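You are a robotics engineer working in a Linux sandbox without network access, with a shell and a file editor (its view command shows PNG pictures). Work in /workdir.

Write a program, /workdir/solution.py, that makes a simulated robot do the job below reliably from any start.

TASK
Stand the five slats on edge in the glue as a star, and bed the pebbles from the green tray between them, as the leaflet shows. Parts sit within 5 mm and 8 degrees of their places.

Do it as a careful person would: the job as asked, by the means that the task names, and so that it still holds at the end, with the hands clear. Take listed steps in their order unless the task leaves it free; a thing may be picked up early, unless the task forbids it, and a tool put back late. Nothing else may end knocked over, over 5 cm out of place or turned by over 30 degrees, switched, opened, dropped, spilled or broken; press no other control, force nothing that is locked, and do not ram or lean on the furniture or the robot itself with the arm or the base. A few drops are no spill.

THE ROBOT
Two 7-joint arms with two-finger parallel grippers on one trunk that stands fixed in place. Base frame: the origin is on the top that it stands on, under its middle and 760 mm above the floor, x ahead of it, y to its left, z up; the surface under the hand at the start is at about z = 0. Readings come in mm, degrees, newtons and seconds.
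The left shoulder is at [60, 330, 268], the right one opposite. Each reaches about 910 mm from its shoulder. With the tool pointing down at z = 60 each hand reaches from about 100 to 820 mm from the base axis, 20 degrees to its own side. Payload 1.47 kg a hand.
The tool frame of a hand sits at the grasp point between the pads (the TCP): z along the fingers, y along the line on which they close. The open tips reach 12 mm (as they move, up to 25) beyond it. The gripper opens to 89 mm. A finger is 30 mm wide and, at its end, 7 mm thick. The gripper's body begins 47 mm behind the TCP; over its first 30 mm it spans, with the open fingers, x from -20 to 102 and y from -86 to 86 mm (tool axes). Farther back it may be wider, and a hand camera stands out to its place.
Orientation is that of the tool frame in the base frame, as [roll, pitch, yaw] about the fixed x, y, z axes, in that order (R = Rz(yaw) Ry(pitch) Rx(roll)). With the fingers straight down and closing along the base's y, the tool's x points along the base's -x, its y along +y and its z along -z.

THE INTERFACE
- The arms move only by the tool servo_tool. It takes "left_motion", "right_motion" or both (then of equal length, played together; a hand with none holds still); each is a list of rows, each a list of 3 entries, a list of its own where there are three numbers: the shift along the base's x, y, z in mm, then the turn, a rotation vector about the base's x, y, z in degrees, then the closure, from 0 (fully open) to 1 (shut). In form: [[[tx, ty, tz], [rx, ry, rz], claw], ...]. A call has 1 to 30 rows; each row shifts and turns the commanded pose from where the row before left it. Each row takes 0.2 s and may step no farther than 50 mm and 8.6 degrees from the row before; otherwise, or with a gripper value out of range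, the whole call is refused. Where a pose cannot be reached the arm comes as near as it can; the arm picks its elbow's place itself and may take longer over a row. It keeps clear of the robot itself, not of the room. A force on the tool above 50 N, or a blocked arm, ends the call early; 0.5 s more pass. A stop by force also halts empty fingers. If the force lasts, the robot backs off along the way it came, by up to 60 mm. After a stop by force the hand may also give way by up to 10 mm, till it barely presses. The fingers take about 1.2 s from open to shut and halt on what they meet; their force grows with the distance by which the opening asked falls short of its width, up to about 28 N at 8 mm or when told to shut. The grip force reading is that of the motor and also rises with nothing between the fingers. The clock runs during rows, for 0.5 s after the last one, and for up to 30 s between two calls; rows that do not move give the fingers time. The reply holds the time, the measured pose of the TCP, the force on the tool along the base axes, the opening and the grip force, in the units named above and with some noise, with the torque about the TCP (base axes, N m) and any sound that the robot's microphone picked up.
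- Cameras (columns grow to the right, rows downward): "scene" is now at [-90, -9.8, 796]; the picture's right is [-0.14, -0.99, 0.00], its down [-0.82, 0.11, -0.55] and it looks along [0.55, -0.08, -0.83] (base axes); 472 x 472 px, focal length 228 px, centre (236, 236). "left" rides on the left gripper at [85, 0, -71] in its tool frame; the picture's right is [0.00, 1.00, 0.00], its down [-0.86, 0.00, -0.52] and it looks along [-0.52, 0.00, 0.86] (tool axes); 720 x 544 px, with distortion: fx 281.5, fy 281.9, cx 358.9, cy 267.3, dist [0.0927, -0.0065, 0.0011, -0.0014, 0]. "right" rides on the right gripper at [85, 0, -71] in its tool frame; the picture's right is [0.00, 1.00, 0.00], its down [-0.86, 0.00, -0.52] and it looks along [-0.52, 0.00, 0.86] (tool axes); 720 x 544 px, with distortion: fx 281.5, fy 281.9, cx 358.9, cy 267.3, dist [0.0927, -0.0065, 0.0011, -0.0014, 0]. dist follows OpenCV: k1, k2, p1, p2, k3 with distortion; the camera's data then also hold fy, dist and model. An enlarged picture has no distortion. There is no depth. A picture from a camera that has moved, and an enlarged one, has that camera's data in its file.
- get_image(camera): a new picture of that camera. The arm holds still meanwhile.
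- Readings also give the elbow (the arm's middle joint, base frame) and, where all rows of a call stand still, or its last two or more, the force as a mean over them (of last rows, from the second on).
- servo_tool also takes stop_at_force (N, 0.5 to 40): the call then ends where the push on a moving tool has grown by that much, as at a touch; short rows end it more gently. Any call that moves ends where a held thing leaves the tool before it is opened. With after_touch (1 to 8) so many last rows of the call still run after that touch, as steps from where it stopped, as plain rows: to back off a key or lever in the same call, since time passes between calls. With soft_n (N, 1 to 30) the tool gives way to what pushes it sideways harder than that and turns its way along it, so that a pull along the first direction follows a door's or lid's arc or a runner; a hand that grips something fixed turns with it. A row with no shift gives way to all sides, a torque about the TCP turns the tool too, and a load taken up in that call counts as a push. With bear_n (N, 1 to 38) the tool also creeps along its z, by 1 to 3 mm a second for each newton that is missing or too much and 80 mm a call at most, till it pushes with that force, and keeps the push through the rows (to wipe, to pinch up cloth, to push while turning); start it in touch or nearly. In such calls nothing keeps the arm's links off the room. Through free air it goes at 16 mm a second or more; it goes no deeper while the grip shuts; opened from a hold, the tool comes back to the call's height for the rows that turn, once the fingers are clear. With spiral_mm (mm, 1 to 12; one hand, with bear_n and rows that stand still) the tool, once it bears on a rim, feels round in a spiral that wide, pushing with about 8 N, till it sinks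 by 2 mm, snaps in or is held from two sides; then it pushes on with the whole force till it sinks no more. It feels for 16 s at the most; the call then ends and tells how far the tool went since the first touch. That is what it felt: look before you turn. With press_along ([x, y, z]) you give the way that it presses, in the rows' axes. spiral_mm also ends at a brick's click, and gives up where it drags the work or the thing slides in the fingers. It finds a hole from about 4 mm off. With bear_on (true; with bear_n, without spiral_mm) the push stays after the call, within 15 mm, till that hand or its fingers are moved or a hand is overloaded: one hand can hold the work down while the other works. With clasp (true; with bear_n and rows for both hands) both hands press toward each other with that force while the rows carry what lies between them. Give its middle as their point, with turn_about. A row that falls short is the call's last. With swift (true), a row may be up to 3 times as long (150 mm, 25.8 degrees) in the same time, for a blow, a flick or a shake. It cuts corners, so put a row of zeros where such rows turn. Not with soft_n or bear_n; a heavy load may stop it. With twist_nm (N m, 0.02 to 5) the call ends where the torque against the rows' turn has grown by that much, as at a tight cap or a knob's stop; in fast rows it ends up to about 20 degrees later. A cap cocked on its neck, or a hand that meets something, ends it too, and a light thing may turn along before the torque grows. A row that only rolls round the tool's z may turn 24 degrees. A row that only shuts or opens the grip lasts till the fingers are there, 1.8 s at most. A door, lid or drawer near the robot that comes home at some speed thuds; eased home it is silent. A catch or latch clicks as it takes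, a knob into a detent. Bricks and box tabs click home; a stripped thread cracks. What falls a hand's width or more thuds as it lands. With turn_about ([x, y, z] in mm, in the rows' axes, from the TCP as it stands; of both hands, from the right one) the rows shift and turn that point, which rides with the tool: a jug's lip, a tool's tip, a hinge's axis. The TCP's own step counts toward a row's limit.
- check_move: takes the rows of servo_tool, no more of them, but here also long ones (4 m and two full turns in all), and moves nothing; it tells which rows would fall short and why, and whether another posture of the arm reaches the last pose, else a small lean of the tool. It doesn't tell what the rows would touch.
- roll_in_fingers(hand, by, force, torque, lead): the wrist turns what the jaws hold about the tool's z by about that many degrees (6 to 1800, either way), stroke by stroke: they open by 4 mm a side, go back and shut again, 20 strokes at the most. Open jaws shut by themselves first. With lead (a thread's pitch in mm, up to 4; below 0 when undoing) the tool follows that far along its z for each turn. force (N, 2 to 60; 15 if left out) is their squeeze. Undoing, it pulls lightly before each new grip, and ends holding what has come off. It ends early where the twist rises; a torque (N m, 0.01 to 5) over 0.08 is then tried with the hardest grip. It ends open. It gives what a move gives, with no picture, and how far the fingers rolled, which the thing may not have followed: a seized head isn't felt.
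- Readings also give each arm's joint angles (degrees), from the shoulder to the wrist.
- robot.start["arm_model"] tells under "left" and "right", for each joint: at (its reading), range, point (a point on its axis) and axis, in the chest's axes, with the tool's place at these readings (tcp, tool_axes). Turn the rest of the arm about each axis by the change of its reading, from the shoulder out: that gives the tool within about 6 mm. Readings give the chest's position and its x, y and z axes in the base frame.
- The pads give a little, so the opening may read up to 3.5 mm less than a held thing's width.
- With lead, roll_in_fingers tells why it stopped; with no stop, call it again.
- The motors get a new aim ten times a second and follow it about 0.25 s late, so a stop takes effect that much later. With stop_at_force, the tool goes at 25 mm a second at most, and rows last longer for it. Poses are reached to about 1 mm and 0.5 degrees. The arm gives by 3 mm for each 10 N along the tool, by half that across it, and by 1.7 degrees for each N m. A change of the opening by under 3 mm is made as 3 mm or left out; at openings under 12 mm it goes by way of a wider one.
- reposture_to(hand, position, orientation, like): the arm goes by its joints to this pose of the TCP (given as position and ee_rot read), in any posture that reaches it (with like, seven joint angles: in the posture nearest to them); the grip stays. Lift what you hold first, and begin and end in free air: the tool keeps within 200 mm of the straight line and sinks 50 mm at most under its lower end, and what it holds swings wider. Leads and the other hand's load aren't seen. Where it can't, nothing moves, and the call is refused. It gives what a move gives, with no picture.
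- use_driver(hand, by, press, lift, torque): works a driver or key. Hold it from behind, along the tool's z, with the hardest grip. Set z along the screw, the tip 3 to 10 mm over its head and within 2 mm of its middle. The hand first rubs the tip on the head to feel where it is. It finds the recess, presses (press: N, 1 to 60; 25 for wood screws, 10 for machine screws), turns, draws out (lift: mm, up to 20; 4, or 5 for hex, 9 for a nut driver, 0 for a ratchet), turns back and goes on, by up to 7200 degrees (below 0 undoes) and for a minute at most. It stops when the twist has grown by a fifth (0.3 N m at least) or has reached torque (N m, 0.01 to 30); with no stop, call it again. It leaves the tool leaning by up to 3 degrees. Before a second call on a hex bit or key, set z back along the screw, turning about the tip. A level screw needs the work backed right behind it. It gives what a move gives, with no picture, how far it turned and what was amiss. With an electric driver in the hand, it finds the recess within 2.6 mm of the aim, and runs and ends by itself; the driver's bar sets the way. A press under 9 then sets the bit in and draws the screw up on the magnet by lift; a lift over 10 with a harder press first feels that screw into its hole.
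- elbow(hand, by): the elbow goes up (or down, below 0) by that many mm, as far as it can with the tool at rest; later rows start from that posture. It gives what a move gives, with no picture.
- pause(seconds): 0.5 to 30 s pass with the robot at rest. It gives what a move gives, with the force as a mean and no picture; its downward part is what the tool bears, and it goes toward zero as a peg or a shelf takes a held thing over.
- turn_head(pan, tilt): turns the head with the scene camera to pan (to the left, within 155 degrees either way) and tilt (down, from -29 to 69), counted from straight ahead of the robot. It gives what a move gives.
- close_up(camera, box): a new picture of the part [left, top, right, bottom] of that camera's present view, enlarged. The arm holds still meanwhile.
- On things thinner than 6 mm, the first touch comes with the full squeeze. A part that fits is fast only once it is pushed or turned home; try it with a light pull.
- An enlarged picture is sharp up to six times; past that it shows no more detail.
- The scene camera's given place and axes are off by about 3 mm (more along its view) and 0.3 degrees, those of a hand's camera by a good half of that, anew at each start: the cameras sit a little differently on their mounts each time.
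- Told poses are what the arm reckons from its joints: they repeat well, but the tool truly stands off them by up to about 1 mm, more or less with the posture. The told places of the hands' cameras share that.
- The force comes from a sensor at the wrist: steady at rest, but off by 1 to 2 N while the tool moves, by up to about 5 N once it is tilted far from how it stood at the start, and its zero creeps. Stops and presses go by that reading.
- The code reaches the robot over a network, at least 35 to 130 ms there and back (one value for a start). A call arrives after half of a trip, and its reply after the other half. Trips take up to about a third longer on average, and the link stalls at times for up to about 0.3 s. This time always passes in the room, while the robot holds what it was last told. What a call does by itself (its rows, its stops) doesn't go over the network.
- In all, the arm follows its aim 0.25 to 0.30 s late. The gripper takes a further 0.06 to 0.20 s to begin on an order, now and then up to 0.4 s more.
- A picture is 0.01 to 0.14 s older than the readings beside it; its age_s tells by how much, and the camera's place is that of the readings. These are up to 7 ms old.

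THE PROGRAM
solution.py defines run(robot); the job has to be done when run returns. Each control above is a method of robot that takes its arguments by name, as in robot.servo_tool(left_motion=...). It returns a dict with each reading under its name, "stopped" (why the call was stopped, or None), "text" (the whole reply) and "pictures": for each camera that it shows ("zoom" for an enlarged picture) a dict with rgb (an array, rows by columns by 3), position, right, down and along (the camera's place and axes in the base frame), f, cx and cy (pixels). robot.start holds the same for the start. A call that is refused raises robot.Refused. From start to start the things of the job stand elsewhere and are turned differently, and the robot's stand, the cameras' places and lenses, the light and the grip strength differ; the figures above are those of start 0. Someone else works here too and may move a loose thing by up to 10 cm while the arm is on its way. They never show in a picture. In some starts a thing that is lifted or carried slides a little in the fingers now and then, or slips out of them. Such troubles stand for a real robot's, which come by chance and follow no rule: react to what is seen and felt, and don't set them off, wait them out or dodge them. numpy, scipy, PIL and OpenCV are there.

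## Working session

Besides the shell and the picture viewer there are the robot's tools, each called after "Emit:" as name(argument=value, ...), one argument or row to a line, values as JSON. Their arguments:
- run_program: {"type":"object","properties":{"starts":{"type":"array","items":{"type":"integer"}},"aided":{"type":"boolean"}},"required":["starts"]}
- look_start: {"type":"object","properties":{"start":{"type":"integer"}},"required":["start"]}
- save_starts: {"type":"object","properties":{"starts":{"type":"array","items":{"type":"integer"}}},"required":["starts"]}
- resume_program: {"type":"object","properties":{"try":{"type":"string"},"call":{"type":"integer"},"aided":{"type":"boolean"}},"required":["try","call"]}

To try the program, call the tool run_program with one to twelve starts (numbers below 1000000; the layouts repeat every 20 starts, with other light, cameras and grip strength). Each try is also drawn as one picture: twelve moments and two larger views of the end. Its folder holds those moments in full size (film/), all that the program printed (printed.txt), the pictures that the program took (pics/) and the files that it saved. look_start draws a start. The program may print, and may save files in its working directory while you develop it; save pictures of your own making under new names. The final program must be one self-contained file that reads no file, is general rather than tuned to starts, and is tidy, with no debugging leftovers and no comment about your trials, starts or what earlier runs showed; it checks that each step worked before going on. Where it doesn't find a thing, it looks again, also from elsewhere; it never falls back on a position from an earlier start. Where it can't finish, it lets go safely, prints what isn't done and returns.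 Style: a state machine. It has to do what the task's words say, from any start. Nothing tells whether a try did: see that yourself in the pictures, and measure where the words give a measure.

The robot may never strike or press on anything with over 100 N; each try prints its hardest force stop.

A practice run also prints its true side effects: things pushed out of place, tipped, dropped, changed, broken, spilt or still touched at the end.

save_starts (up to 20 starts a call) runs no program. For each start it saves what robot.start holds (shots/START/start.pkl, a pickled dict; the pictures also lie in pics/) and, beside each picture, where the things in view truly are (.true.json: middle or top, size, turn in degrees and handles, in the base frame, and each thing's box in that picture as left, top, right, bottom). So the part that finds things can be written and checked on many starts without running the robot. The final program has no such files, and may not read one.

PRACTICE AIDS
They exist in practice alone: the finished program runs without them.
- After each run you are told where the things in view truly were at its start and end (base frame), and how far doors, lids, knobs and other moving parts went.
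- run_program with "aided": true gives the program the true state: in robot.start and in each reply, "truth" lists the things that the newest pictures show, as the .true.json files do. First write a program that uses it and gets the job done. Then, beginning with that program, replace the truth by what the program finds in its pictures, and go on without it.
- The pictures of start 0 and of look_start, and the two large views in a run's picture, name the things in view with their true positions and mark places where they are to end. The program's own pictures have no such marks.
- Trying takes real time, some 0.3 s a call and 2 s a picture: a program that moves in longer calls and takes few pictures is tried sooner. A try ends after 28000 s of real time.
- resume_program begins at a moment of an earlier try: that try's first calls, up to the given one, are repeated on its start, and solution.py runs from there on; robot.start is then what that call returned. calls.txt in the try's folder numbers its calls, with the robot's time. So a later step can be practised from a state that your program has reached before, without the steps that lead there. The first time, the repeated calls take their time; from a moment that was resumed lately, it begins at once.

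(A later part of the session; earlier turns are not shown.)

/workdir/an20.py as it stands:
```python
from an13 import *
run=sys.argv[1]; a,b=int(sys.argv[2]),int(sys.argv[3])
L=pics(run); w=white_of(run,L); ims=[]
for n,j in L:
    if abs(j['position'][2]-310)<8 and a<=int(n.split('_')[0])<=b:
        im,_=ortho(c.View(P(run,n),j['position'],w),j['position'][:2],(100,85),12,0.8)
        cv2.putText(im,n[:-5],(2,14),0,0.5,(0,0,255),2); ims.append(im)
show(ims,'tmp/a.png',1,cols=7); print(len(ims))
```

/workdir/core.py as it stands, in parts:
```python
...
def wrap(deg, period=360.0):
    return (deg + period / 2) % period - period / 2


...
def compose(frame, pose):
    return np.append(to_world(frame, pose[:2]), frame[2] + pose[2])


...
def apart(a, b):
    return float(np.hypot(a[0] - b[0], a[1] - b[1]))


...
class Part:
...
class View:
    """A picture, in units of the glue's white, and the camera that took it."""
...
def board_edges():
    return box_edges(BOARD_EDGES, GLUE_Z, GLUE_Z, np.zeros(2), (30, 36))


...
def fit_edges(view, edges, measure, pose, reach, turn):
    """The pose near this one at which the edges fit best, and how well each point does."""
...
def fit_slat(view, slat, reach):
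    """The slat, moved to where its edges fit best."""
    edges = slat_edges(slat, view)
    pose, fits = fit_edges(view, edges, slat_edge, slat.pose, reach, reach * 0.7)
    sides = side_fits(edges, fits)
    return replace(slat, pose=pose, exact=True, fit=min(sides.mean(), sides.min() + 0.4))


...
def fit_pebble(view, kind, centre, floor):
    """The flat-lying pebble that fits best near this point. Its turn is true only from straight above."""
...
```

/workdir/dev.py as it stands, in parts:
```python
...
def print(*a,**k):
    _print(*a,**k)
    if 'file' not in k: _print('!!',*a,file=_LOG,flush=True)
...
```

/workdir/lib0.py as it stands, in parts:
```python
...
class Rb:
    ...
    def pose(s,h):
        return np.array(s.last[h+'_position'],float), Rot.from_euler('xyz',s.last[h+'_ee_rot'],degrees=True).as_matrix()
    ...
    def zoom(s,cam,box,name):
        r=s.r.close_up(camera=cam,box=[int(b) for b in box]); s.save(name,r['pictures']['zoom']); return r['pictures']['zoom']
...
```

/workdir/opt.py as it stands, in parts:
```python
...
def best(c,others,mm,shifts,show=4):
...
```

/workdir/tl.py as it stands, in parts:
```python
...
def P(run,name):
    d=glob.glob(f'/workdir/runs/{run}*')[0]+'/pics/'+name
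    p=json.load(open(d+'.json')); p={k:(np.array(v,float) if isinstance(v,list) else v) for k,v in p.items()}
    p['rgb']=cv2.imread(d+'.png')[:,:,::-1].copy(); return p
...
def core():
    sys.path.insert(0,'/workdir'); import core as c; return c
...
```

View /workdir/tmp/x.png

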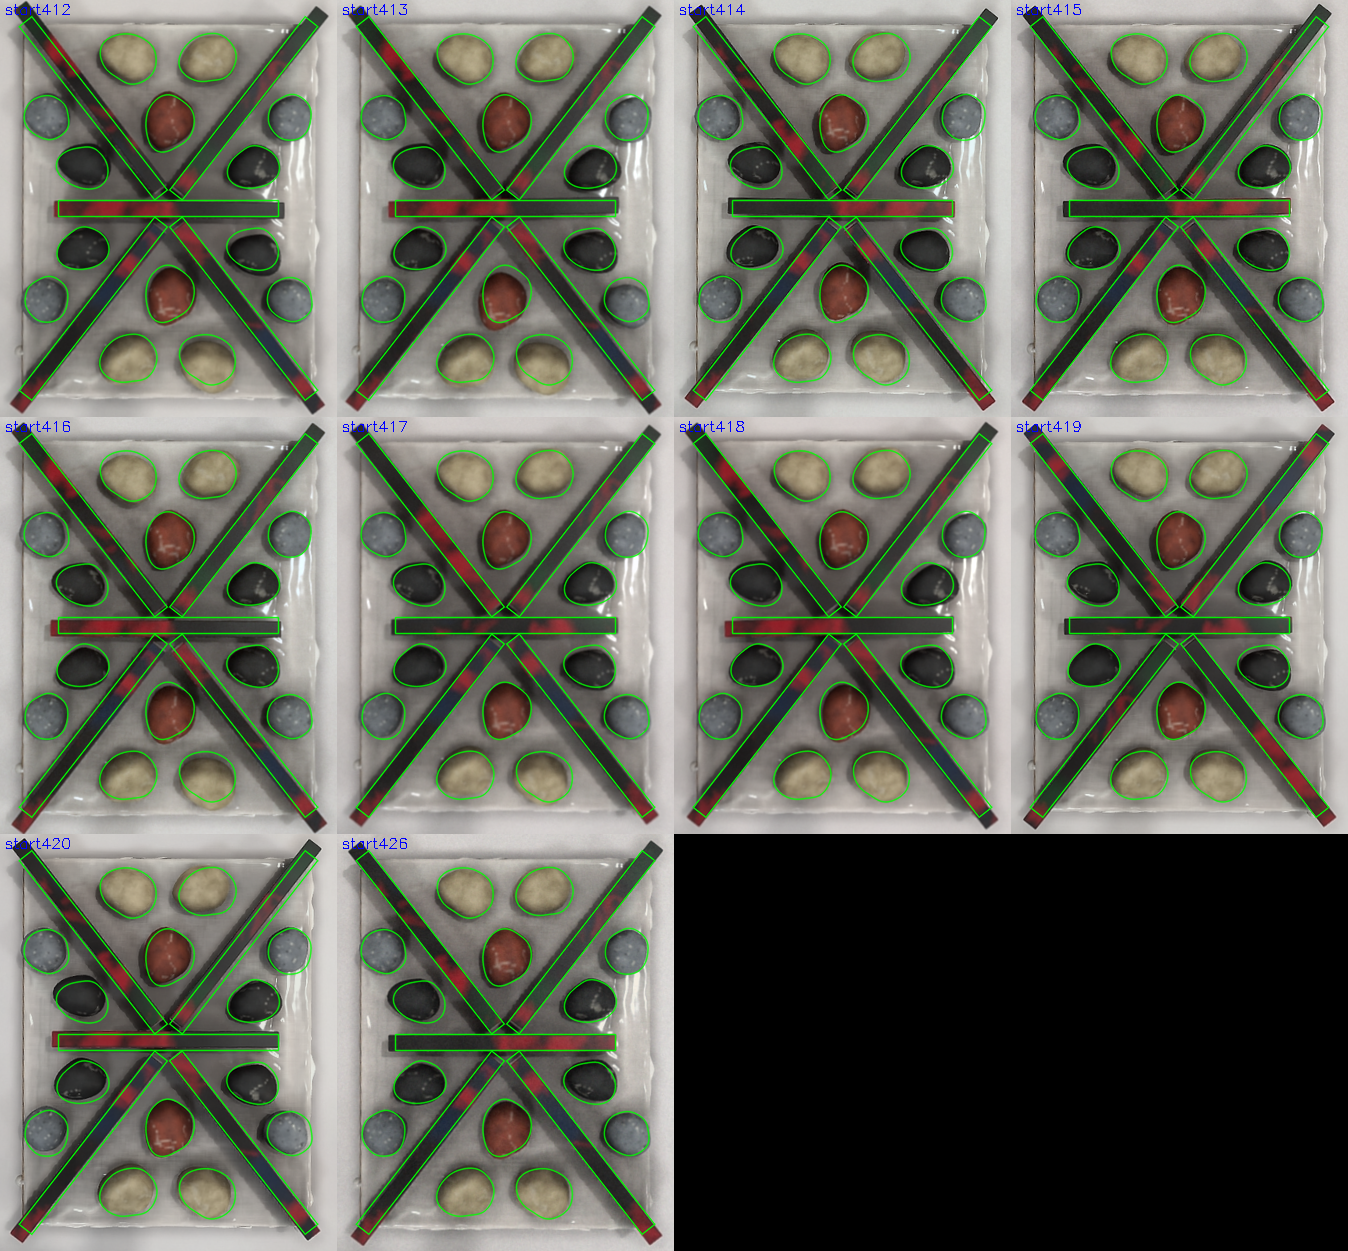

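```bash
cd /workdir && echo "413 s306,-85,130 s410,-81,-126 s305,-7,-126 s407,-5,130 s358,-44,-177 311,-45,1 401,-44,0 433,-63,-67 280,-28,-68 279,-66,-106 432,-22,-108 335,-1,-74 378,-89,-72 337,-89,-102 311,-108,-144 400,17,-143" > tmp/truth051.txt && python chk2.py tmp/truth051.txt 051
cat > chk3.py <<'E'
import sys,glob,numpy as np
from tl import *
c=core()
L=[(k,np.array(q)) for k,ps in c.LEAFLET for q in ps]
for d in sorted(glob.glob('runs/051_start*')):
    run=d.split('/')[-1]
    names=sorted((x.split('/')[-1][:-4] for x in glob.glob(d+'/pics/*zoom.png')),key=lambda n:int(n.split('_')[0]))
    for n in names[::-1]:
        p=P(run,n)
        if abs(p['position'][2]-310)<12: break
    white=np.percentile(p['rgb'].reshape(-1,3),80,axis=0); e=c.board_edges(); best=None
    for dz in np.arange(-9,9.1,1.5):
        v=c.View(p,p['position']+(0,0,dz),white)
        q,ft=c.fit_edges(v,e,c.glue_edge,np.r_[p['position'][:2],1.5],6.0,3.0)
        if best is None or ft.mean()>best[0]: best=ft.mean(),q,v
    _,q,v=best
    seen=[(c.fit_slat(v,c.Part(k,c.compose(q,l),8.3),4.0) if k=='slat' else c.fit_pebble(v,k,c.compose(q,l),8.3)) for k,l in L]
    pe=np.array([c.apart(x.pose,c.compose(q,l)) for x,(k,l) in zip(seen,L)])
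    an=np.array([abs(c.wrap(x.pose[2]-c.compose(q,l)[2],180 if k=='slat' else 360)) for x,(k,l) in zip(seen,L)])
    o=np.argsort(-pe)[:3]; oa=np.argsort(-an)[:2]
    print(run,n,q.round(1),[(L[i][0],round(pe[i],1)) for i in o],[(L[i][0],round(an[i],1)) for i in oa])
E
python chk3.py; for d in runs/051_start*; do echo "== $d"; cat $d/printed.txt | cut -c1-200; done
```

```text
413 truth: n 16 max mm 3.0 (red) max deg 2.6 (tan) board [356.4 -44.8   1.4] | picture, all 19 vs board edges: max mm 3.9 (red) yaw 1.9
051_start412 735_zoom [360.1 -47.8   1.8] [('slat', np.float64(3.6)), ('tan', np.float64(2.8)), ('black', np.float64(2.6))] [('grey', np.float64(11.5)), ('grey', np.float64(6.8))]
051_start413 959_zoom [355.9 -44.7   1.9] [('red', np.float64(3.9)), ('tan', np.float64(3.8)), ('grey', np.float64(2.8))] [('grey', np.float64(9.7)), ('grey', np.float64(8.8))]
051_start414 668_zoom [358.2 -44.2   1.7] [('slat', np.float64(2.8)), ('tan', np.float64(2.8)), ('black', np.float64(2.6))] [('grey', np.float64(140.4)), ('grey', np.float64(6.2))]
051_start415 656_zoom [356.2 -94.4   1.8] [('slat', np.float64(3.2)), ('tan', np.float64(3.0)), ('black', np.float64(2.9))] [('grey', np.float64(10.9)), ('tan', np.float64(7.6))]
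051_start416 660_zoom [355.6 -45.1   1.5] [('slat', np.float64(3.5)), ('slat', np.float64(3.2)), ('tan', np.float64(2.8))] [('grey', np.float64(140.8)), ('grey', np.float64(6.0))]
051_start417 674_zoom [356.7 -43.6   1.8] [('tan', np.float64(3.4)), ('grey', np.float64(3.1)), ('black', np.float64(2.9))] [('grey', np.float64(11.6)), ('grey', np.float64(9.5))]
051_start418 660_zoom [358.7 -45.6   1.4] [('black', np.float64(3.1)), ('tan', np.float64(2.3)), ('slat', np.float64(2.2))] [('grey', np.float64(13.8)), ('grey', np.float64(7.6))]
051_start419 718_zoom [359.  -42.2   1.4] [('slat', np.float64(2.9)), ('black', np.float64(2.8)), ('grey', np.float64(2.8))] [('grey', np.float64(143.0)), ('grey', np.float64(5.2))]
051_start420 662_zoom [360.5 -44.6   1.4] [('tan', np.float64(3.5)), ('black', np.float64(3.2)), ('slat', np.float64(3.1))] [('grey', np.float64(10.7)), ('tan', np.float64(7.2))]
051_start426 648_zoom [358.1  54.4   1.6] [('black', np.float64(3.6)), ('slat', np.float64(2.5)), ('slat', np.float64(2.5))] [('grey', np.float64(11.7)), ('grey', np.float64(6.5))]
== runs/051_start412
PICK: the tan part has shifted in the fingers
PICK: the tan part has shifted in the fingers
The star is complete.
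== runs/051_start413
PICK: the tan part has shifted in the fingers
PICK: the black part does not show where it was
PICK: the tan part does not show where it was
The star is complete.
== runs/051_start414
The star is complete.
== runs/051_start415
The star is complete.
== runs/051_start416
The star is complete.
== runs/051_start417
The star is complete.
== runs/051_start418
The star is complete.
== runs/051_start419
The star is complete.
== runs/051_start420
The star is complete.
== runs/051_start426
The star is complete.
```

```bash
cd /workdir && python an20.py 051_start413 0 1000 >/dev/null; sed -n 1,140p solution.py
```

```text
"""Pebble star: stands five slats on edge in the glue and beds fourteen pebbles between them.

The left hand sets the slats, the right hand the pebbles, in the leaflet's order. Lengths are in
mm and angles in degrees. A plane pose is (x, y, yaw); a hand's pose is (x, y, z, yaw, tilt, roll).
"""
from dataclasses import dataclass, replace
from enum import Enum, auto

import cv2
import numpy as np
from scipy import ndimage
from scipy.spatial import ConvexHull
from scipy.spatial.transform import Rotation

# ---------------------------------------------------------------- the things

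GLUE_Z, RACK_Z, TRAY_Z, TABLE_Z = 8.3, 8.0, 4.0, 0.0
BOARD_EDGES = (95.0, 74.5, 96.7, 75.2)  # the glue's edges from the board's middle: +x, +y, -x, -y
SLAT_LENGTH, SLAT_THICKNESS, SLAT_HEIGHT = 110.0, 8.0, 21.3
TRAY_HALF, TRAY_WALL = np.array([89.0, 131.0]), 5.0
NO_RACK = np.array([[0.0, 0.0, 999.0]])  # an outline that is far from every point

ANGLES, RADIUS_STEP = np.arange(0.0, 360.0, 2.0), 0.05
RADII = np.arange(2.0, 22.0, RADIUS_STEP)
TINT_WEIGHTS = np.float32([1, 2.5, 2.5])
PEBBLE_HEIGHT = {"red": 18.0, "tan": 17.0, "black": 16.0, "grey": 15.0}
PEBBLE_COLOUR = {"red": (0.45, 0.25, 0.21), "tan": (0.70, 0.66, 0.53),
                 "black": (0.19, 0.19, 0.19), "grey": (0.41, 0.44, 0.46)}
GROUND_COLOUR = {GLUE_Z: (0.95, 0.95, 0.95), TRAY_Z: (0.32, 0.45, 0.365)}
PEBBLE_SHAPE = {  # the outline from above: harmonics of its radius
    "red": (12.96, 0, .95 + .48j, -.67j, .06 + .16j, .15 - .22j, .03 + .05j, .05 - .02j),
    "tan": (13.05, 0, 1.25 + .26j, -.42 + .04j, .03 - .06j, -.01 - .04j, .06 + .10j, -.02 + .03j),
    "black": (11.52, 0, 1.35 - .03j, -.36 + .37j, .20 + .09j, -.03 + .01j, -.01 - .04j, -.03 + .02j),
    "grey": (11.03, 0, .29 - .27j, .24 - .01j, .02 - .02j, -.08 - .01j, -.08 - .03j, -.03 + .05j)}

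QUARTERS = ((1, 1), (-1, 1), (1, -1), (-1, -1))
LEAFLET = (  # its steps in order: the kind of part and its poses on the board
    ("slat", [(0.0, 0.0, 90.0)]),
    ("slat", [(50.1 * a, 37.6 * b, 38.0 * a * b) for a, b in QUARTERS]),
    ("red", [(42.6, -0.3, -1.0), (-42.6, -0.3, -1.0)]),
    ("tan", [(75.2 * a, 19.8 * b, -90 - 20.0 * a * b) for a, b in QUARTERS]),
    ("black", [(20.3 * a, 42.6 * b, -90 - 14.5 * a * b) for a, b in QUARTERS]),
    ("grey", [(45.5 * a, 60.8 * b, -91 - 55.0 * a * b) for a, b in QUARTERS]))
SLAT_EASE = np.array([1.8, 1.1])  # the diagonals keep this much farther from the middle
GOOD_SLAT, GOOD_PEBBLE, ALLOWED = (3.3, 5.0), (3.7, 5.0), (4.5, 7.0)  # how far off its place, and turned
MOST_SWAY = 2.5  # how far a slat's ends may stand sideways, into the pebbles' room
STRICT_TRIES, MOST_TRIES, MOST_ROLLS = 3, 8, 14  # for one place
MOST_PICKS, MOST_TROUBLES = 90, 45  # for the whole job

# ---------------------------------------------------------------- the robot

DOWN = np.diag([-1.0, 1.0, -1.0])
MOUNT = np.array([85.0, 0.0, -70.7])  # a hand's camera in the tool frame
MOUNT_AXES = np.array([[0, 1, 0], [-0.8563, 0, -0.5165], [-0.5165, 0, 0.8563]])
TIPS_IN_CAMERA = np.array([0.0, 18.46, 109.3])
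FULL_OPENING, TIP_REACH, WRIST_LENGTH = 88.9, 25.3, 247.0
PAD_HALF, PLATE_HALF, PLATE_THICKNESS, BAR_HALF, BAR_THICKNESS = 15.0, 15.5, 7.0, 9.0, 13.3
HAND_CORNERS = np.array([(x, y * s) for x, y in ((-102, 45), (20, 45), (9, 70), (-9, 70)) for s in (1, -1)], float)
BACK_LIMIT = 585.0  # the leaflet and the heater stand behind this x
LEAFLET_LEAN = 20.0  # how much nearer the leaflet is for a hand down at the table
CARRY_Z = 76.0
HANDOVER = (350.0, 0.0, 100.0)  # where the hands meet
RELEASE_GAP = 1.3
LOOK_YAW = 180.0
LANE, LANE_HALF = np.array([-190.0, 0.0]), (18.0, 65.0)  # for rolling pebbles: before the board, off its paper
ROLL_TILTS = (6.5, 2.5, 0.0)  # with too little tilt the pebble slides, with too much the fingertips do
ROLL_STROKE = 42.0


# ---------------------------------------------------------------- geometry

def heading(deg):
    a = np.radians(deg)
    return np.stack([np.cos(a), np.sin(a)], -1)


def turned(points, deg):
    p = np.asarray(points, float)
    c, s = np.cos(np.radians(deg)), np.sin(np.radians(deg))
    return np.stack([c * p[..., 0] - s * p[..., 1], s * p[..., 0] + c * p[..., 1]], -1)


def wrap(deg, period=360.0):
    return (deg + period / 2) % period - period / 2


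def to_world(frame, points):
    return frame[..., :2] + turned(points, frame[..., 2])


def to_frame(frame, points):
    return turned(np.asarray(points) - frame[:2], -frame[2])


def compose(frame, pose):
    return np.append(to_world(frame, pose[:2]), frame[2] + pose[2])


def relative(frame, pose):
    return np.append(to_frame(frame, pose[:2]), pose[2] - frame[2])


def apart(a, b):
    return float(np.hypot(a[0] - b[0], a[1] - b[1]))


def at_height(points, z):
    p = np.asarray(points, float)
    return np.concatenate([p, np.broadcast_to(z, p.shape[:-1])[..., None]], -1)


def grid(centre, half, step, yaw=0.0):
    a, b = (np.arange(-int(h / step), int(h / step) + 1) * step for h in half)
    return np.asarray(centre)[:2] + turned(np.stack(np.meshgrid(a, b, indexing="ij"), -1), yaw)


def box_distance(points, half):
    """Distance to a rectangle round the origin, below zero inside it."""
    d = np.abs(points) - half
    return np.linalg.norm(np.maximum(d, 0), axis=-1) + np.minimum(d.max(-1), 0)


def peak(values):
    """Where the values are highest along the last axis, between samples."""
    i = np.clip(np.argmax(values, -1), 1, values.shape[-1] - 2)[..., None]
    a, b, c = (np.take_along_axis(values, i + k, -1)[..., 0] for k in (-1, 0, 1))
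    return i[..., 0] + np.clip((a - c) / np.minimum(2 * (a - 2 * b + c), -1e-9), -1, 1)


def radii_of(harmonics, angles=ANGLES):
    return np.real(np.exp(1j * np.radians(angles)[..., None] * np.arange(len(harmonics))) @ np.array(harmonics))


OUTLINES = {kind: np.array([radii_of(shape, side * (ANGLES - ANGLES[:, None])) for side in (1, -1)])
            for kind, shape in PEBBLE_SHAPE.items()}  # by the side that is up, the turn and the angle
OVALS = np.array([radii_of(((long + short) / 2, 0, (long - short) / 2), ANGLES - ANGLES[:90, None])
                  for long in (11.0, 12.5, 14.0) for short in (8.0, 9.5, 11.0)])


@dataclass(eq=False)
```

View /workdir/tmp/a.png

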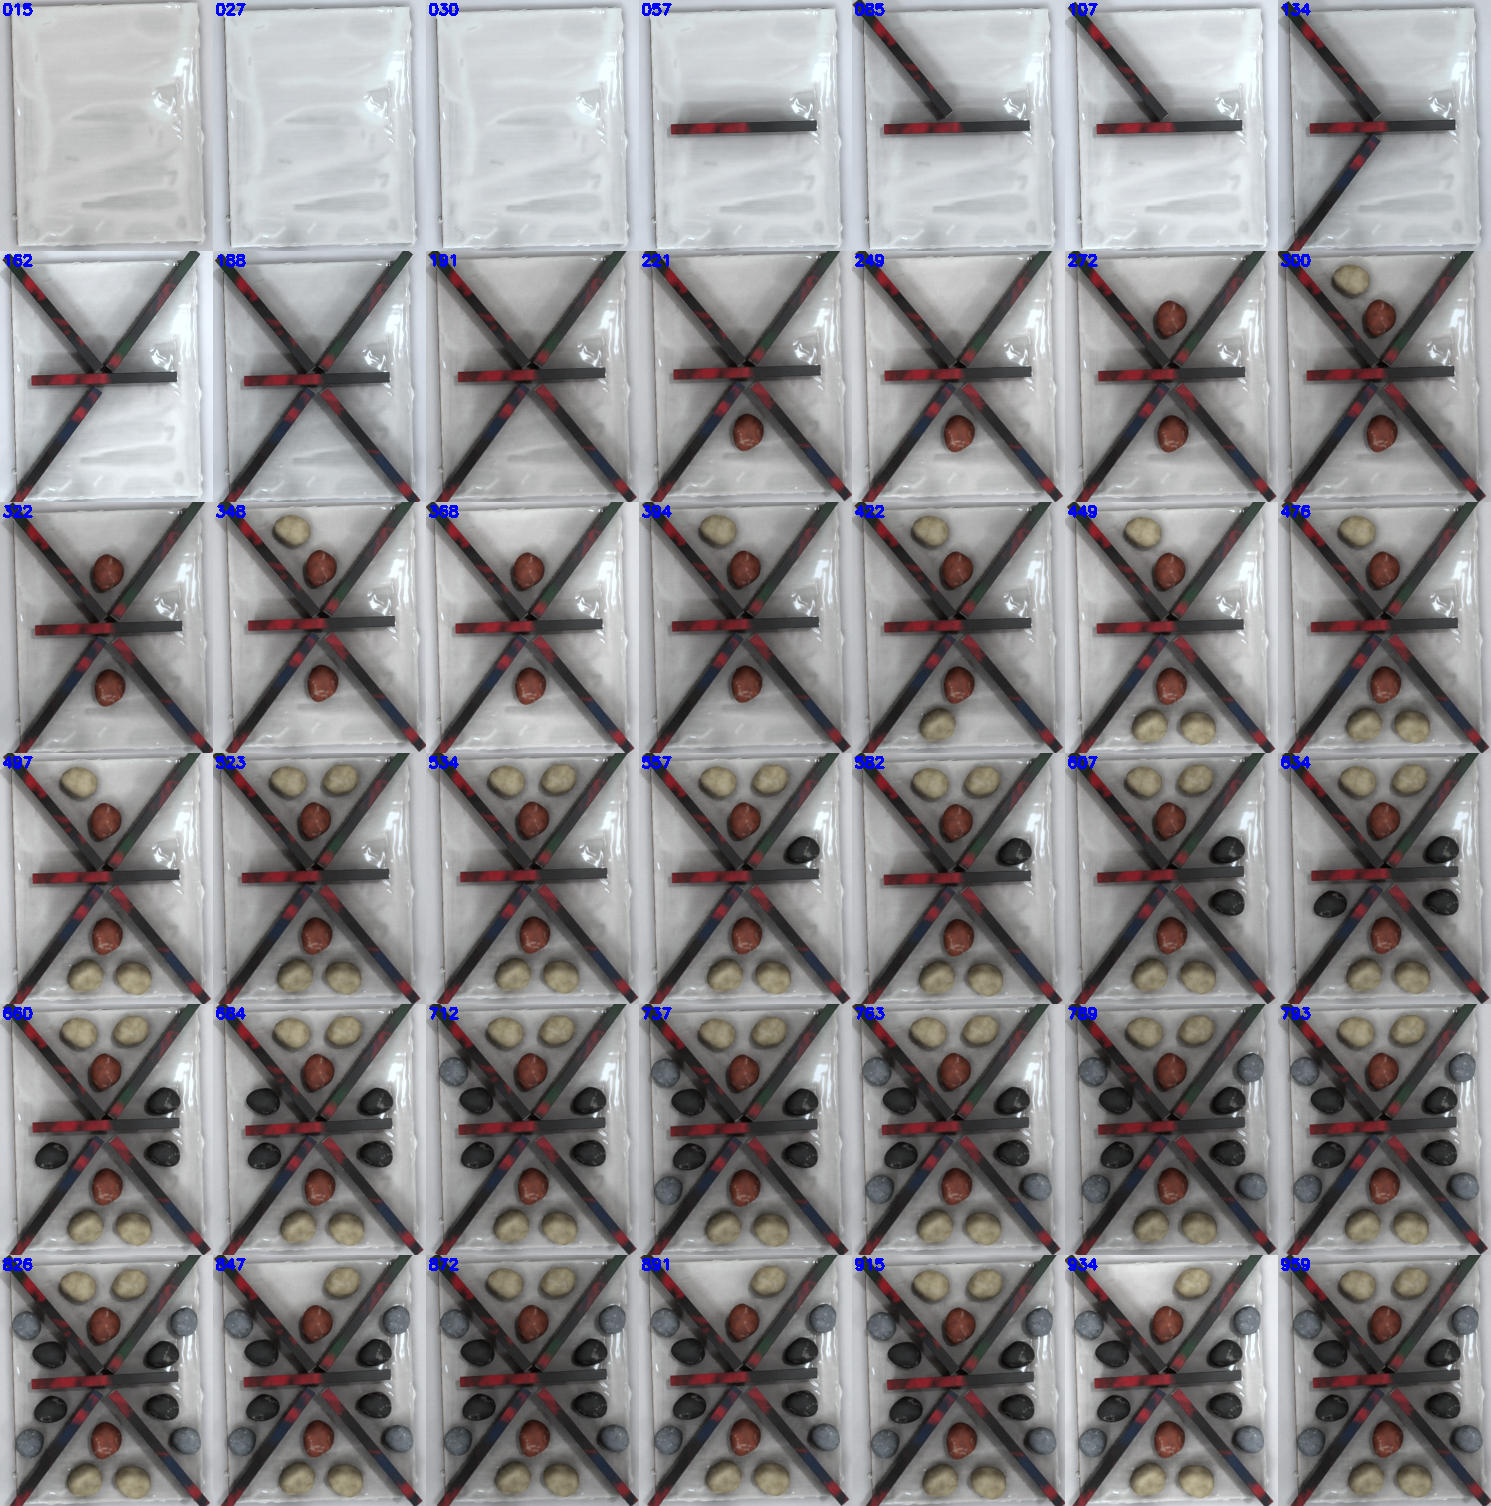

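```bash
cd /workdir && cat > chk4.py <<'E'
import sys,glob,numpy as np
from tl import *
c=core()
G=[np.array(q) for k,ps in c.LEAFLET for q in ps if k=='grey']
truth={}
for f in ('tmp/truth050.txt','tmp/truth051.txt'):
    for line in open(f):
        s,*it=line.split(); truth[s]=[np.array(x.split(','),float) for x in it if x[0]!='s']
for d in sorted(glob.glob('runs/05[01]_start*')):
    run=d.split('/')[-1]; s=run.split('start')[1]
    names=sorted((x.split('/')[-1][:-4] for x in glob.glob(d+'/pics/*zoom.png')),key=lambda n:int(n.split('_')[0]))
    for n in names[::-1]:
        p=P(run,n)
        if abs(p['position'][2]-310)<12: break
    white=np.percentile(p['rgb'].reshape(-1,3),80,axis=0); e=c.board_edges(); best=None
    for dz in np.arange(-9,9.1,1.5):
        v=c.View(p,p['position']+(0,0,dz),white)
        q,ft=c.fit_edges(v,e,c.glue_edge,np.r_[p['position'][:2],1.5],6.0,3.0)
        if best is None or ft.mean()>best[0]: best=ft.mean(),q,v
    _,q,v=best
    out=[]
    for l in G:
        t=c.compose(q,l); x=c.fit_pebble(v,'grey',t,8.3)
        tr=[y for y in truth.get(s,[]) if c.apart(y,t)<8]
        out.append('%7.1f/%6s'%(c.wrap(x.pose[2]-t[2]),'%.1f'%c.wrap(tr[0][2]-t[2]) if tr else '-'))
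    print(run,' '.join(out))
E
python chk4.py; grep -n "def \|^class " solution.py | sed -n 1,200p
```

```text
050_start400    -6.9/  -0.6  -144.4/     -    -1.4/   0.4    -4.9/   0.4
050_start401    -3.6/   5.5  -142.1/     -    -1.6/   0.5    -1.1/   0.5
050_start402    -7.1/   2.3  -141.9/     -     0.7/   0.3    -2.6/   0.3
050_start403    -6.8/   1.7   -11.4/     -  -124.7/   0.7  -152.5/  -0.3
050_start404    -6.5/   5.9   -12.7/     -    -0.7/   0.9    -2.8/   0.9
050_start405    -5.9/   2.4   -10.2/     -    -3.0/   0.4    -0.3/   0.4
050_start406  -136.5/   2.2    -9.4/     -    -2.8/   0.2     1.7/     -
050_start407    -5.8/   0.3   -10.9/     -     0.1/   1.3     0.9/   0.3
050_start408   -11.5/   0.9   -11.3/     -    -1.9/     -    -0.5/  -0.1
050_start409    -2.7/     -  -139.8/   1.1    -2.1/     -     2.3/     -
050_start410  -136.0/   2.2  -137.9/     -  -121.7/   1.2     3.6/   1.2
050_start411    -7.5/   1.4  -143.9/     -    -0.6/     -    -1.1/   1.4
051_start412    -6.8/     -   -11.5/     -     0.3/     -    -0.1/     -
051_start413    -9.7/   1.1    -8.8/     -    -2.4/     -    -0.6/   0.1
051_start414    -6.2/     -  -140.4/     -     0.3/     -    -2.3/     -
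051_start415    -6.7/     -   -10.9/     -    -0.6/     -    -0.5/     -
051_start416    -6.0/     -  -140.8/     -    -1.5/     -     1.1/     -
051_start417    -9.5/     -   -11.6/     -    -2.4/     -    -0.6/     -
051_start418    -7.6/     -   -13.8/     -    -1.1/     -    -1.0/     -
051_start419    -5.2/     -  -143.0/     -    -2.4/     -    -2.4/     -
051_start420    -6.0/     -   -10.7/     -     0.4/     -     0.9/     -
051_start426    -6.5/     -   -11.7/     -    -1.4/     -    -2.7/     -
72:def heading(deg):
77:def turned(points, deg):
83:def wrap(deg, period=360.0):
87:def to_world(frame, points):
91:def to_frame(frame, points):
95:def compose(frame, pose):
99:def relative(frame, pose):
103:def apart(a, b):
107:def at_height(points, z):
112:def grid(centre, half, step, yaw=0.0):
117:def box_distance(points, half):
123:def peak(values):
130:def radii_of(harmonics, angles=ANGLES):
141:class Part:
151:    def half(self):
155:    def height(self):
161:    def radii(self):
165:    def askew(self, yaw):
170:    def distance(self, points):
177:    def outline(self):
183:    def gap(self, other):
187:    def error(self, pose):
193:class Place:
202:    def ease(self):
206:    def judge(self, board, parts):
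222:class View:
225:    def __init__(self, picture, position, white):
233:    def slopes(self, points):
237:    def pixels(self, points):
247:    def at(self, pixels):
252:    def colours(self, points):
255:    def sees(self, points):
262:def tints(colours):
269:def brightness(colours):
273:def brown(colours):
279:def paint(colours):
284:def glue_edge(inner, outer):
289:def slat_edge(inner, outer):
297:def likeness(colours, kind):
303:def green(colours):
307:def evened(colours):
315:def fingertips(view):
319:    def edge(x, y, way):
336:def box_edges(reaches, top, bottom, camera, counts):
347:def board_edges():
351:def slat_edges(slat, view):
356:def edge_fits(view, edges, measure, pose, offsets, width):
363:def fit_edges(view, edges, measure, pose, reach, turn):
377:def side_fits(edges, fits):
381:def fit_board(view, pose):
389:def find_board(view, centre, half):
409:def register(view, board, slats):
423:def distinct(parts):
433:def fit_slat(view, slat, reach):
441:def find_slats(view, centre, half, floor_at, expected=(), least=0.62):
473:def large_patches(points, shown, least):
479:def find_rack(view, centre):
488:def rack_distance(rack, points):
492:def find_tray(view, centre, half):
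505:def rim_strength(view, centre, z, blur):
514:def match_outline(view, outlines, centre, z, stages):
528:def follow_rim(strength, outline, reach, basis, spread):
540:def has_colour(colours, outline, kind, floor):
547:def fit_pebble(view, kind, centre, floor):
562:def trace_pebble(view, kind, centre, floor):
576:def lies_alone(view, pebble):
582:def ringed(colours):
591:def find_pebbles(view, centre, half, floor_at, expected=(), slats=(), least=0.55):
625:class Grasp:
634:class Move:
642:class Surroundings:
645:    def __init__(self, parts, board, rack, tray, mishaps):
649:    def distances(self, points, z):
665:    def room(self, points, z):
673:    def finger_room(self, tools, openings, z):
685:    def hand_fits(self, tools, floor):
694:    def distrust(self, tools):
700:def pebble_grasps(pebble):
724:def slat_grasps(slat):
736:def tools_over(pose, grasps):
741:def rate_grasps(arm, grasps, pose, floor, around, openings, wanted, least):
751:def usable_grasps(arm, part, around):
759:def best_move(arm, grasps, goals, floor, around):
770:def way_out(arm, slat, around):
789:def cheapest(moves):
795:class Trouble(Exception):
799:def orientation(yaw, tilt=0.0, roll=0.0):
803:class Arm:
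806:    def __init__(self, robot, side):
820:    def opening(self):
823:    def bearing(self, points):
826:    def strain(self, tools):
830:    def take_reading(self, reading):
838:    def play(self, steps, opening=None, **limits):
844:    def follow(self, poses, opening=None, **limits):
858:    def line(self, start, end, step):
863:    def travel(self, x, y, z, yaw, tilt=0.0, roll=0.0, opening=None, step=35.0):
886:    def rise(self, z, step=8.0):
890:    def sink(self, tool, z, step, force):
896:    def reach(self, distance, step, **limits):
901:    def grip(self, opening, **limits):
905:    def holds(self):
908:    def keep_elbow_up(self):
913:    def view(self, picture):
918:    def look(self, centre=None, half=None, z=GLUE_Z, yaw=0.0):
929:    def hold_camera(self, point, z, tilt=20.0):
931:        def position(yaw):
934:        def awkwardness(yaw):
942:    def calibrate(self, board):
954:    def unwind(self):
961:    def park(self):
969:class State(Enum):
985:class Job:
986:    def __init__(self, robot):
1008:    def run(self):
1022:    def other_arm(self):
1025:    def use(self, side):
1033:    def floor_at(self, view, pose, reach):
1044:    def board_guesses(self):
1054:    def locate_board(self):
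1069:    def look_closely(self, part):
1085:    def look_over(self, centre, half):
1089:    def tray_guesses(self):
1099:    def locate_tray(self):
1110:    def note_lead(self, point):
1115:    def stock_views(self, kind):
1130:    def take_stock(self, view):
1158:    def surroundings(self, *without):
1162:    def goals_for(self, part, place, around):
1176:    def lies_wrong(self, part):
1180:    def move_to_place(self, part, grasps, around):
1191:    def move_aside(self, part, grasps, around):
1208:    def may_roll(self, pebble, around):
1214:    def make_room(self):
1216:        def rank(other):
1224:    def doubt_neighbours(self):
1233:    def tool_over(self, pose):
1236:    def tool_height(self, floor):
1239:    def check_hold(self):
1249:    def lower(self, tool, z):
1256:    def let_go(self):
1263:    def prepare(self):
1272:    def review(self):
1287:    def find(self):
1311:    def plan(self):
1350:    def pick(self):
1385:    def drag(self):
1400:    def roll(self):
1426:    def stand_up(self):
1453:    def carry(self):
1470:    def set_down(self):
1493:    def recover(self):
1513:    def finish(self):
1528:def run(robot):
```

```bash
cd /workdir && tail -45 runs/051_start414/calls.txt | cut -c1-160; ls runs/051_start414/pics | grep zoom.png | sort -n | tail -20; cat tl.py
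```

```text
597 1072.0 s servo_tool
598 1073.8 s servo_tool
599 1076.8 s servo_tool
600 1076.8 s get_image
601 1078.2 s servo_tool
602 1081.8 s servo_tool
603 1084.2 s servo_tool
604 1085.7 s servo_tool
605 1086.5 s servo_tool
606 1088.1 s servo_tool
607 1092.1 s servo_tool
608 1092.2 s close_up
609 1099.5 s servo_tool
610 1099.5 s close_up
611 1101.4 s servo_tool
612 1101.5 s close_up
613 1108.6 s servo_tool
614 1108.7 s close_up
615 1110.4 s servo_tool
616 1110.4 s close_up
617 1112.1 s servo_tool
618 1112.2 s close_up
619 1113.9 s servo_tool
620 1113.9 s close_up
621 1115.5 s servo_tool
622 1115.5 s close_up
623 1117.2 s servo_tool
624 1117.3 s close_up
625 1119.0 s servo_tool
626 1119.0 s close_up
627 1121.1 s servo_tool
628 1121.2 s close_up
629 1123.3 s servo_tool
630 1123.3 s close_up
631 1125.2 s servo_tool
632 1125.3 s close_up
633 1127.4 s servo_tool
634 1127.4 s close_up
635 1128.9 s servo_tool
636 1129.0 s close_up
637 1131.1 s servo_tool
638 1131.1 s close_up
639 1132.8 s servo_tool
640 1132.9 s close_up
641 1136.8 s servo_tool
643_zoom.png
646_zoom.png
648_zoom.png
664_zoom.png
666_zoom.png
668_zoom.png
670_zoom.png
672_zoom.png
675_zoom.png
677_zoom.png
679_zoom.png
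681_zoom.png
683_zoom.png
685_zoom.png
687_zoom.png
689_zoom.png
691_zoom.png
693_zoom.png
695_zoom.png
697_zoom.png
import pickle,cv2,numpy as np,sys,json,glob
def L(run,name): return pickle.load(open(glob.glob(f'/workdir/runs/{run}*')[0]+f'/{name}.pkl','rb'))
def show(ims,out='tmp/a.png',s=1,rot=False,cols=2):
    o=[]
    for im in ims:
        if rot: im=cv2.rotate(im,cv2.ROTATE_180)
        if im.ndim==2: im=np.dstack([im]*3)
        o.append(cv2.resize(im,None,fx=s,fy=s,interpolation=cv2.INTER_CUBIC if s>=1 else cv2.INTER_AREA))
    H=max(i.shape[0] for i in o);W=max(i.shape[1] for i in o)
    cols=min(cols,len(o)); rows=-(-len(o)//cols)
    M=np.zeros((H*rows,W*cols,3),np.uint8)
    for k,i in enumerate(o): M[k//cols*H:k//cols*H+i.shape[0],k%cols*W:k%cols*W+i.shape[1]]=i
    cv2.imwrite('/workdir/'+out,M[:,:,::-1])
def P(run,name):
    d=glob.glob(f'/workdir/runs/{run}*')[0]+'/pics/'+name
    p=json.load(open(d+'.json')); p={k:(np.array(v,float) if isinstance(v,list) else v) for k,v in p.items()}
    p['rgb']=cv2.imread(d+'.png')[:,:,::-1].copy(); return p
ST=[0,1,6,8,11,13,19,25]
def D(s,name,run='009'): return pickle.load(open(f'/workdir/runs/{run}_start{s}/{name}.pkl','rb'))
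import importlib.util as _iu
def core():
    sys.path.insert(0,'/workdir'); import core as c; return c
def VS(run):
    d=glob.glob(f'/workdir/runs/{run}*')[0]
    vs=pickle.load(open(d+'/views.pkl','rb'))
    names=sorted((f.split('/')[-1][:-4] for f in glob.glob(d+'/pics/*.png') if not f.split('/')[-1].startswith('000_')),key=lambda n:int(n.split('_')[0]))
    for v in vs:
        v['name']=names[v['n']-1] if v['n']<=len(names) else None; v['run']=run
    return vs
def V(v):
    c=core(); return c.View(P(v['run'],v['name']),v['position'],v['white'])
def PT(d):
    c=core(); return None if d is None else c.Part(d['kind'],d['pose'].copy(),d['floor'],d['upright'],d['exact'],traced=d.get('traced'))
def ortho(view,centre,half,z,step=0.25,yaw=0):
    c=core(); pts=c.grid(centre,half,step,yaw)[::-1,::-1]
    im=np.clip(view.colours(c.at_height(pts,z))*200,0,255).astype(np.uint8)
    def px(p): 
        q=c.turned(np.asarray(p)[...,:2]-np.asarray(centre)[:2],-yaw)
        return np.stack([im.shape[1]//2-q[...,1]/step,im.shape[0]//2-q[...,0]/step],-1)
    return np.ascontiguousarray(im),px
def outline(part):
    c=core()
    if part.kind=='slat': return c.to_world(part.pose,np.array([(1,1),(1,-1),(-1,-1),(-1,1)])*part.half)
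    return c.to_world(part.pose,c.heading(c.ANGLES)*part.radii[:,None])
def draw(im,px,pts,col=(0,255,0)):
    cv2.polylines(im,[np.rint(px(pts)*16).astype(np.int32)],True,col,1,cv2.LINE_AA,4)
```

```bash
cd /workdir && sed -n 1066,1084p solution.py && sed -n 1510,1529p solution.py && cat > chk5.py <<'E'
import sys,glob,numpy as np
from tl import *
c=core()
LL=[(k,np.array(q)) for k,ps in c.LEAFLET for q in ps if k!='slat']
truth={}
for f in ('tmp/truth050.txt','tmp/truth051.txt'):
    for line in open(f):
        s,*it=line.split(); truth[s]=[np.array(x.split(','),float) for x in it if x[0]!='s']
diffs={}
for d in sorted(glob.glob('runs/05[01]_start*')):
    run=d.split('/')[-1]; s=run.split('start')[1]
    names=sorted((x.split('/')[-1][:-4] for x in glob.glob(d+'/pics/*zoom.png')),key=lambda n:int(n.split('_')[0]))
    for n in names[::-1]:
        p=P(run,n)
        if abs(p['position'][2]-310)<12: break
    white=np.percentile(p['rgb'].reshape(-1,3),80,axis=0); e=c.board_edges(); best=None
    for dz in np.arange(-9,9.1,1.5):
        v=c.View(p,p['position']+(0,0,dz),white)
        q,ft=c.fit_edges(v,e,c.glue_edge,np.r_[p['position'][:2],1.5],6.0,3.0)
        if best is None or ft.mean()>best[0]: best=ft.mean(),q,dz
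    _,q,dz=best
    pics=[P(run,n) for n in names[::-1][:70]]
    out=[]; worst=(0,'')
    for k,l in LL:
        t=c.compose(q,l)
        near=[p for p in pics if p['position'][2]<290 and c.apart(p['position'],t)<12]
        if not near: out.append('   none'); continue
        p=near[0]; v=c.View(p,p['position']+(0,0,dz),white)
        x=c.fit_pebble(v,k,t,8.3); a=c.wrap(x.pose[2]-t[2],360 if k=='grey' else 180)
        tr=[y for y in truth.get(s,[]) if c.apart(y,t)<8]
        if tr: diffs.setdefault(k,[]).append(c.wrap(x.pose[2]-tr[0][2],360 if k=='grey' else 180))
        if k=='grey': out.append('%7.1f/%5s'%(a,'%.1f'%c.wrap(tr[0][2]-t[2]) if tr else '-'))
        elif abs(a)>worst[0]: worst=(abs(a),k)
    print(run,' '.join(out),'| others worst %.1f %s'%worst)
for k,v in diffs.items(): print(k,len(v),'picture - truth: mean %.1f sd %.1f max %.1f'%(np.mean(v),np.std(v),np.abs(v).max()))
E
python chk5.py
```

```text
                return view
        raise Trouble("the glued board is not to be seen")

    def look_closely(self, part):
        """The part as it shows from straight above, or None."""
        if part.kind == "slat":
            self.arm.hold_camera(part.pose, 250.0, tilt=10.0)
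            view = self.arm.look(part.pose, (85, 85))
            self.rack = find_rack(view, part.pose)
            seen = find_slats(view, part.pose, (25, 25), self.floor_at, [part] if part.floor == GLUE_Z else [], 0.52)
            return min(seen, key=lambda slat: apart(slat.pose, part.pose), default=None)
        self.arm.hold_camera(part.pose, 205.0, tilt=8.0)
        view = self.arm.look(part.pose, (22, 22), part.floor + 8)
        seen = fit_pebble(view, part.kind, part.pose, part.floor)
        if not seen.exact:
            traced = trace_pebble(view, part.kind, part.pose, part.floor)
            seen = traced if traced.fit > min(seen.fit, 0.55) else seen
        return seen if seen.fit > (0.2 if seen.exact else 0.5) and apart(seen.pose, part.pose) < 5 else None

        self.move = aside or Move(0.0, self.move.grasp, self.part.pose, self.part.floor)
        return State.CARRY

    def finish(self):
        missing = [place for place in self.places if not place.done]
        for place in missing:
            print(f"Not done: the {place.kind} part at {place.pose[:2].round().tolist()} on the board.")
        if not missing:
            print("The star is complete.")
        if self.held_width is not None and self.recover() is State.CARRY:
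            self.carry()
            self.lower(self.tool_over(self.move.goal), self.tool_height(self.move.floor))
            self.let_go()
        for arm in self.arms.values():
            arm.park()
        return State.END


def run(robot):
    Job(robot).run()
050_start400    -1.8/ -0.6    -4.0/    -    -0.5/  0.4    -2.3/  0.4 | others worst 3.6 black
050_start401     4.2/  5.5    -0.7/    -    -0.5/  0.5    -2.0/  0.5 | others worst 0.9 black
050_start402     3.3/  2.3     2.6/    -  -130.1/  0.3    -3.1/  0.3 | others worst 2.5 black
050_start403  -127.1/  1.7     3.1/    -  -128.5/  0.7    -3.5/ -0.3 | others worst 1.8 tan
050_start404     4.2/  5.9    -2.3/    -    -0.5/  0.9    -0.8/  0.9 | others worst 1.9 tan
050_start405     3.5/  2.4     2.3/    -     0.1/  0.4    -2.2/  0.4 | others worst 3.8 black
050_start406     1.1/  2.2    -0.6/    -    -0.4/  0.2    -0.4/    - | others worst 3.6 tan
050_start407    -0.2/  0.3    -0.4/    -     0.1/  1.3    -0.6/  0.3 | others worst 2.9 tan
050_start408    -0.2/  0.9    -0.1/    -    -0.2/    -    -0.8/ -0.1 | others worst 3.7 black
050_start409     4.8/    -    -0.3/  1.1    -0.9/    -     0.7/    - | others worst 0.5 black
050_start410  -128.4/  2.2     2.1/    -     0.2/  1.2    -2.0/  1.2 | others worst 1.3 black
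050_start411     0.5/  1.4    -1.2/    -    -0.4/    -    -0.4/  1.4 | others worst 1.4 black
051_start412    -0.0/    -    -0.5/    -    -0.4/    -    -0.7/    - | others worst 1.0 tan
051_start413     0.1/  1.1    -0.6/    -    -0.2/    -    -3.2/  0.1 | others worst 2.2 tan
051_start414     1.3/    -     2.2/    -     0.5/    -    -2.5/    - | others worst 0.9 black
051_start415     1.0/    -    -1.2/    -    -0.6/    -    -0.4/    - | others worst 1.1 black
051_start416     0.8/    -     2.3/    -    -0.1/    -    -0.2/    - | others worst 2.7 tan
051_start417     1.0/    -    -1.5/    -    -0.7/    -    -1.0/    - | others worst 3.0 tan
051_start418     0.1/    -    -1.1/    -    -0.9/    -    -0.4/    - | others worst 1.0 tan
051_start419     0.8/    -    -2.9/    -     0.1/    -    -2.5/    - | others worst 2.0 black
051_start420     1.6/    -     2.1/    -    -0.2/    -    -2.6/    - | others worst 1.6 tan
051_start426     0.8/    -     0.0/    -    -0.3/    -    -1.3/    - | others worst 1.2 black
red 19 picture - truth: mean -0.1 sd 0.3 max 0.8
tan 41 picture - truth: mean 0.0 sd 0.5 max 1.5
black 34 picture - truth: mean 0.3 sd 0.5 max 1.1
grey 33 picture - truth: mean -17.0 sd 41.9 max 130.6
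```

```bash
cd /workdir && for d in runs/05[01]_start*; do cmp -s solution.py $d/solution.py || echo "differs: $d"; done; ls -d runs/05[01]_start* | wc -l; grep -nE "open\(|pickle|imwrite|imread|truth|np\.load|np\.save" solution.py; grep -n "print(" solution.py; python -m py_compile solution.py && echo compiles
```

```text
22
1014:                print(f"{state.name}: {trouble}")
1516:            print(f"Not done: the {place.kind} part at {place.pose[:2].round().tolist()} on the board.")
1518:            print("The star is complete.")
compiles
```

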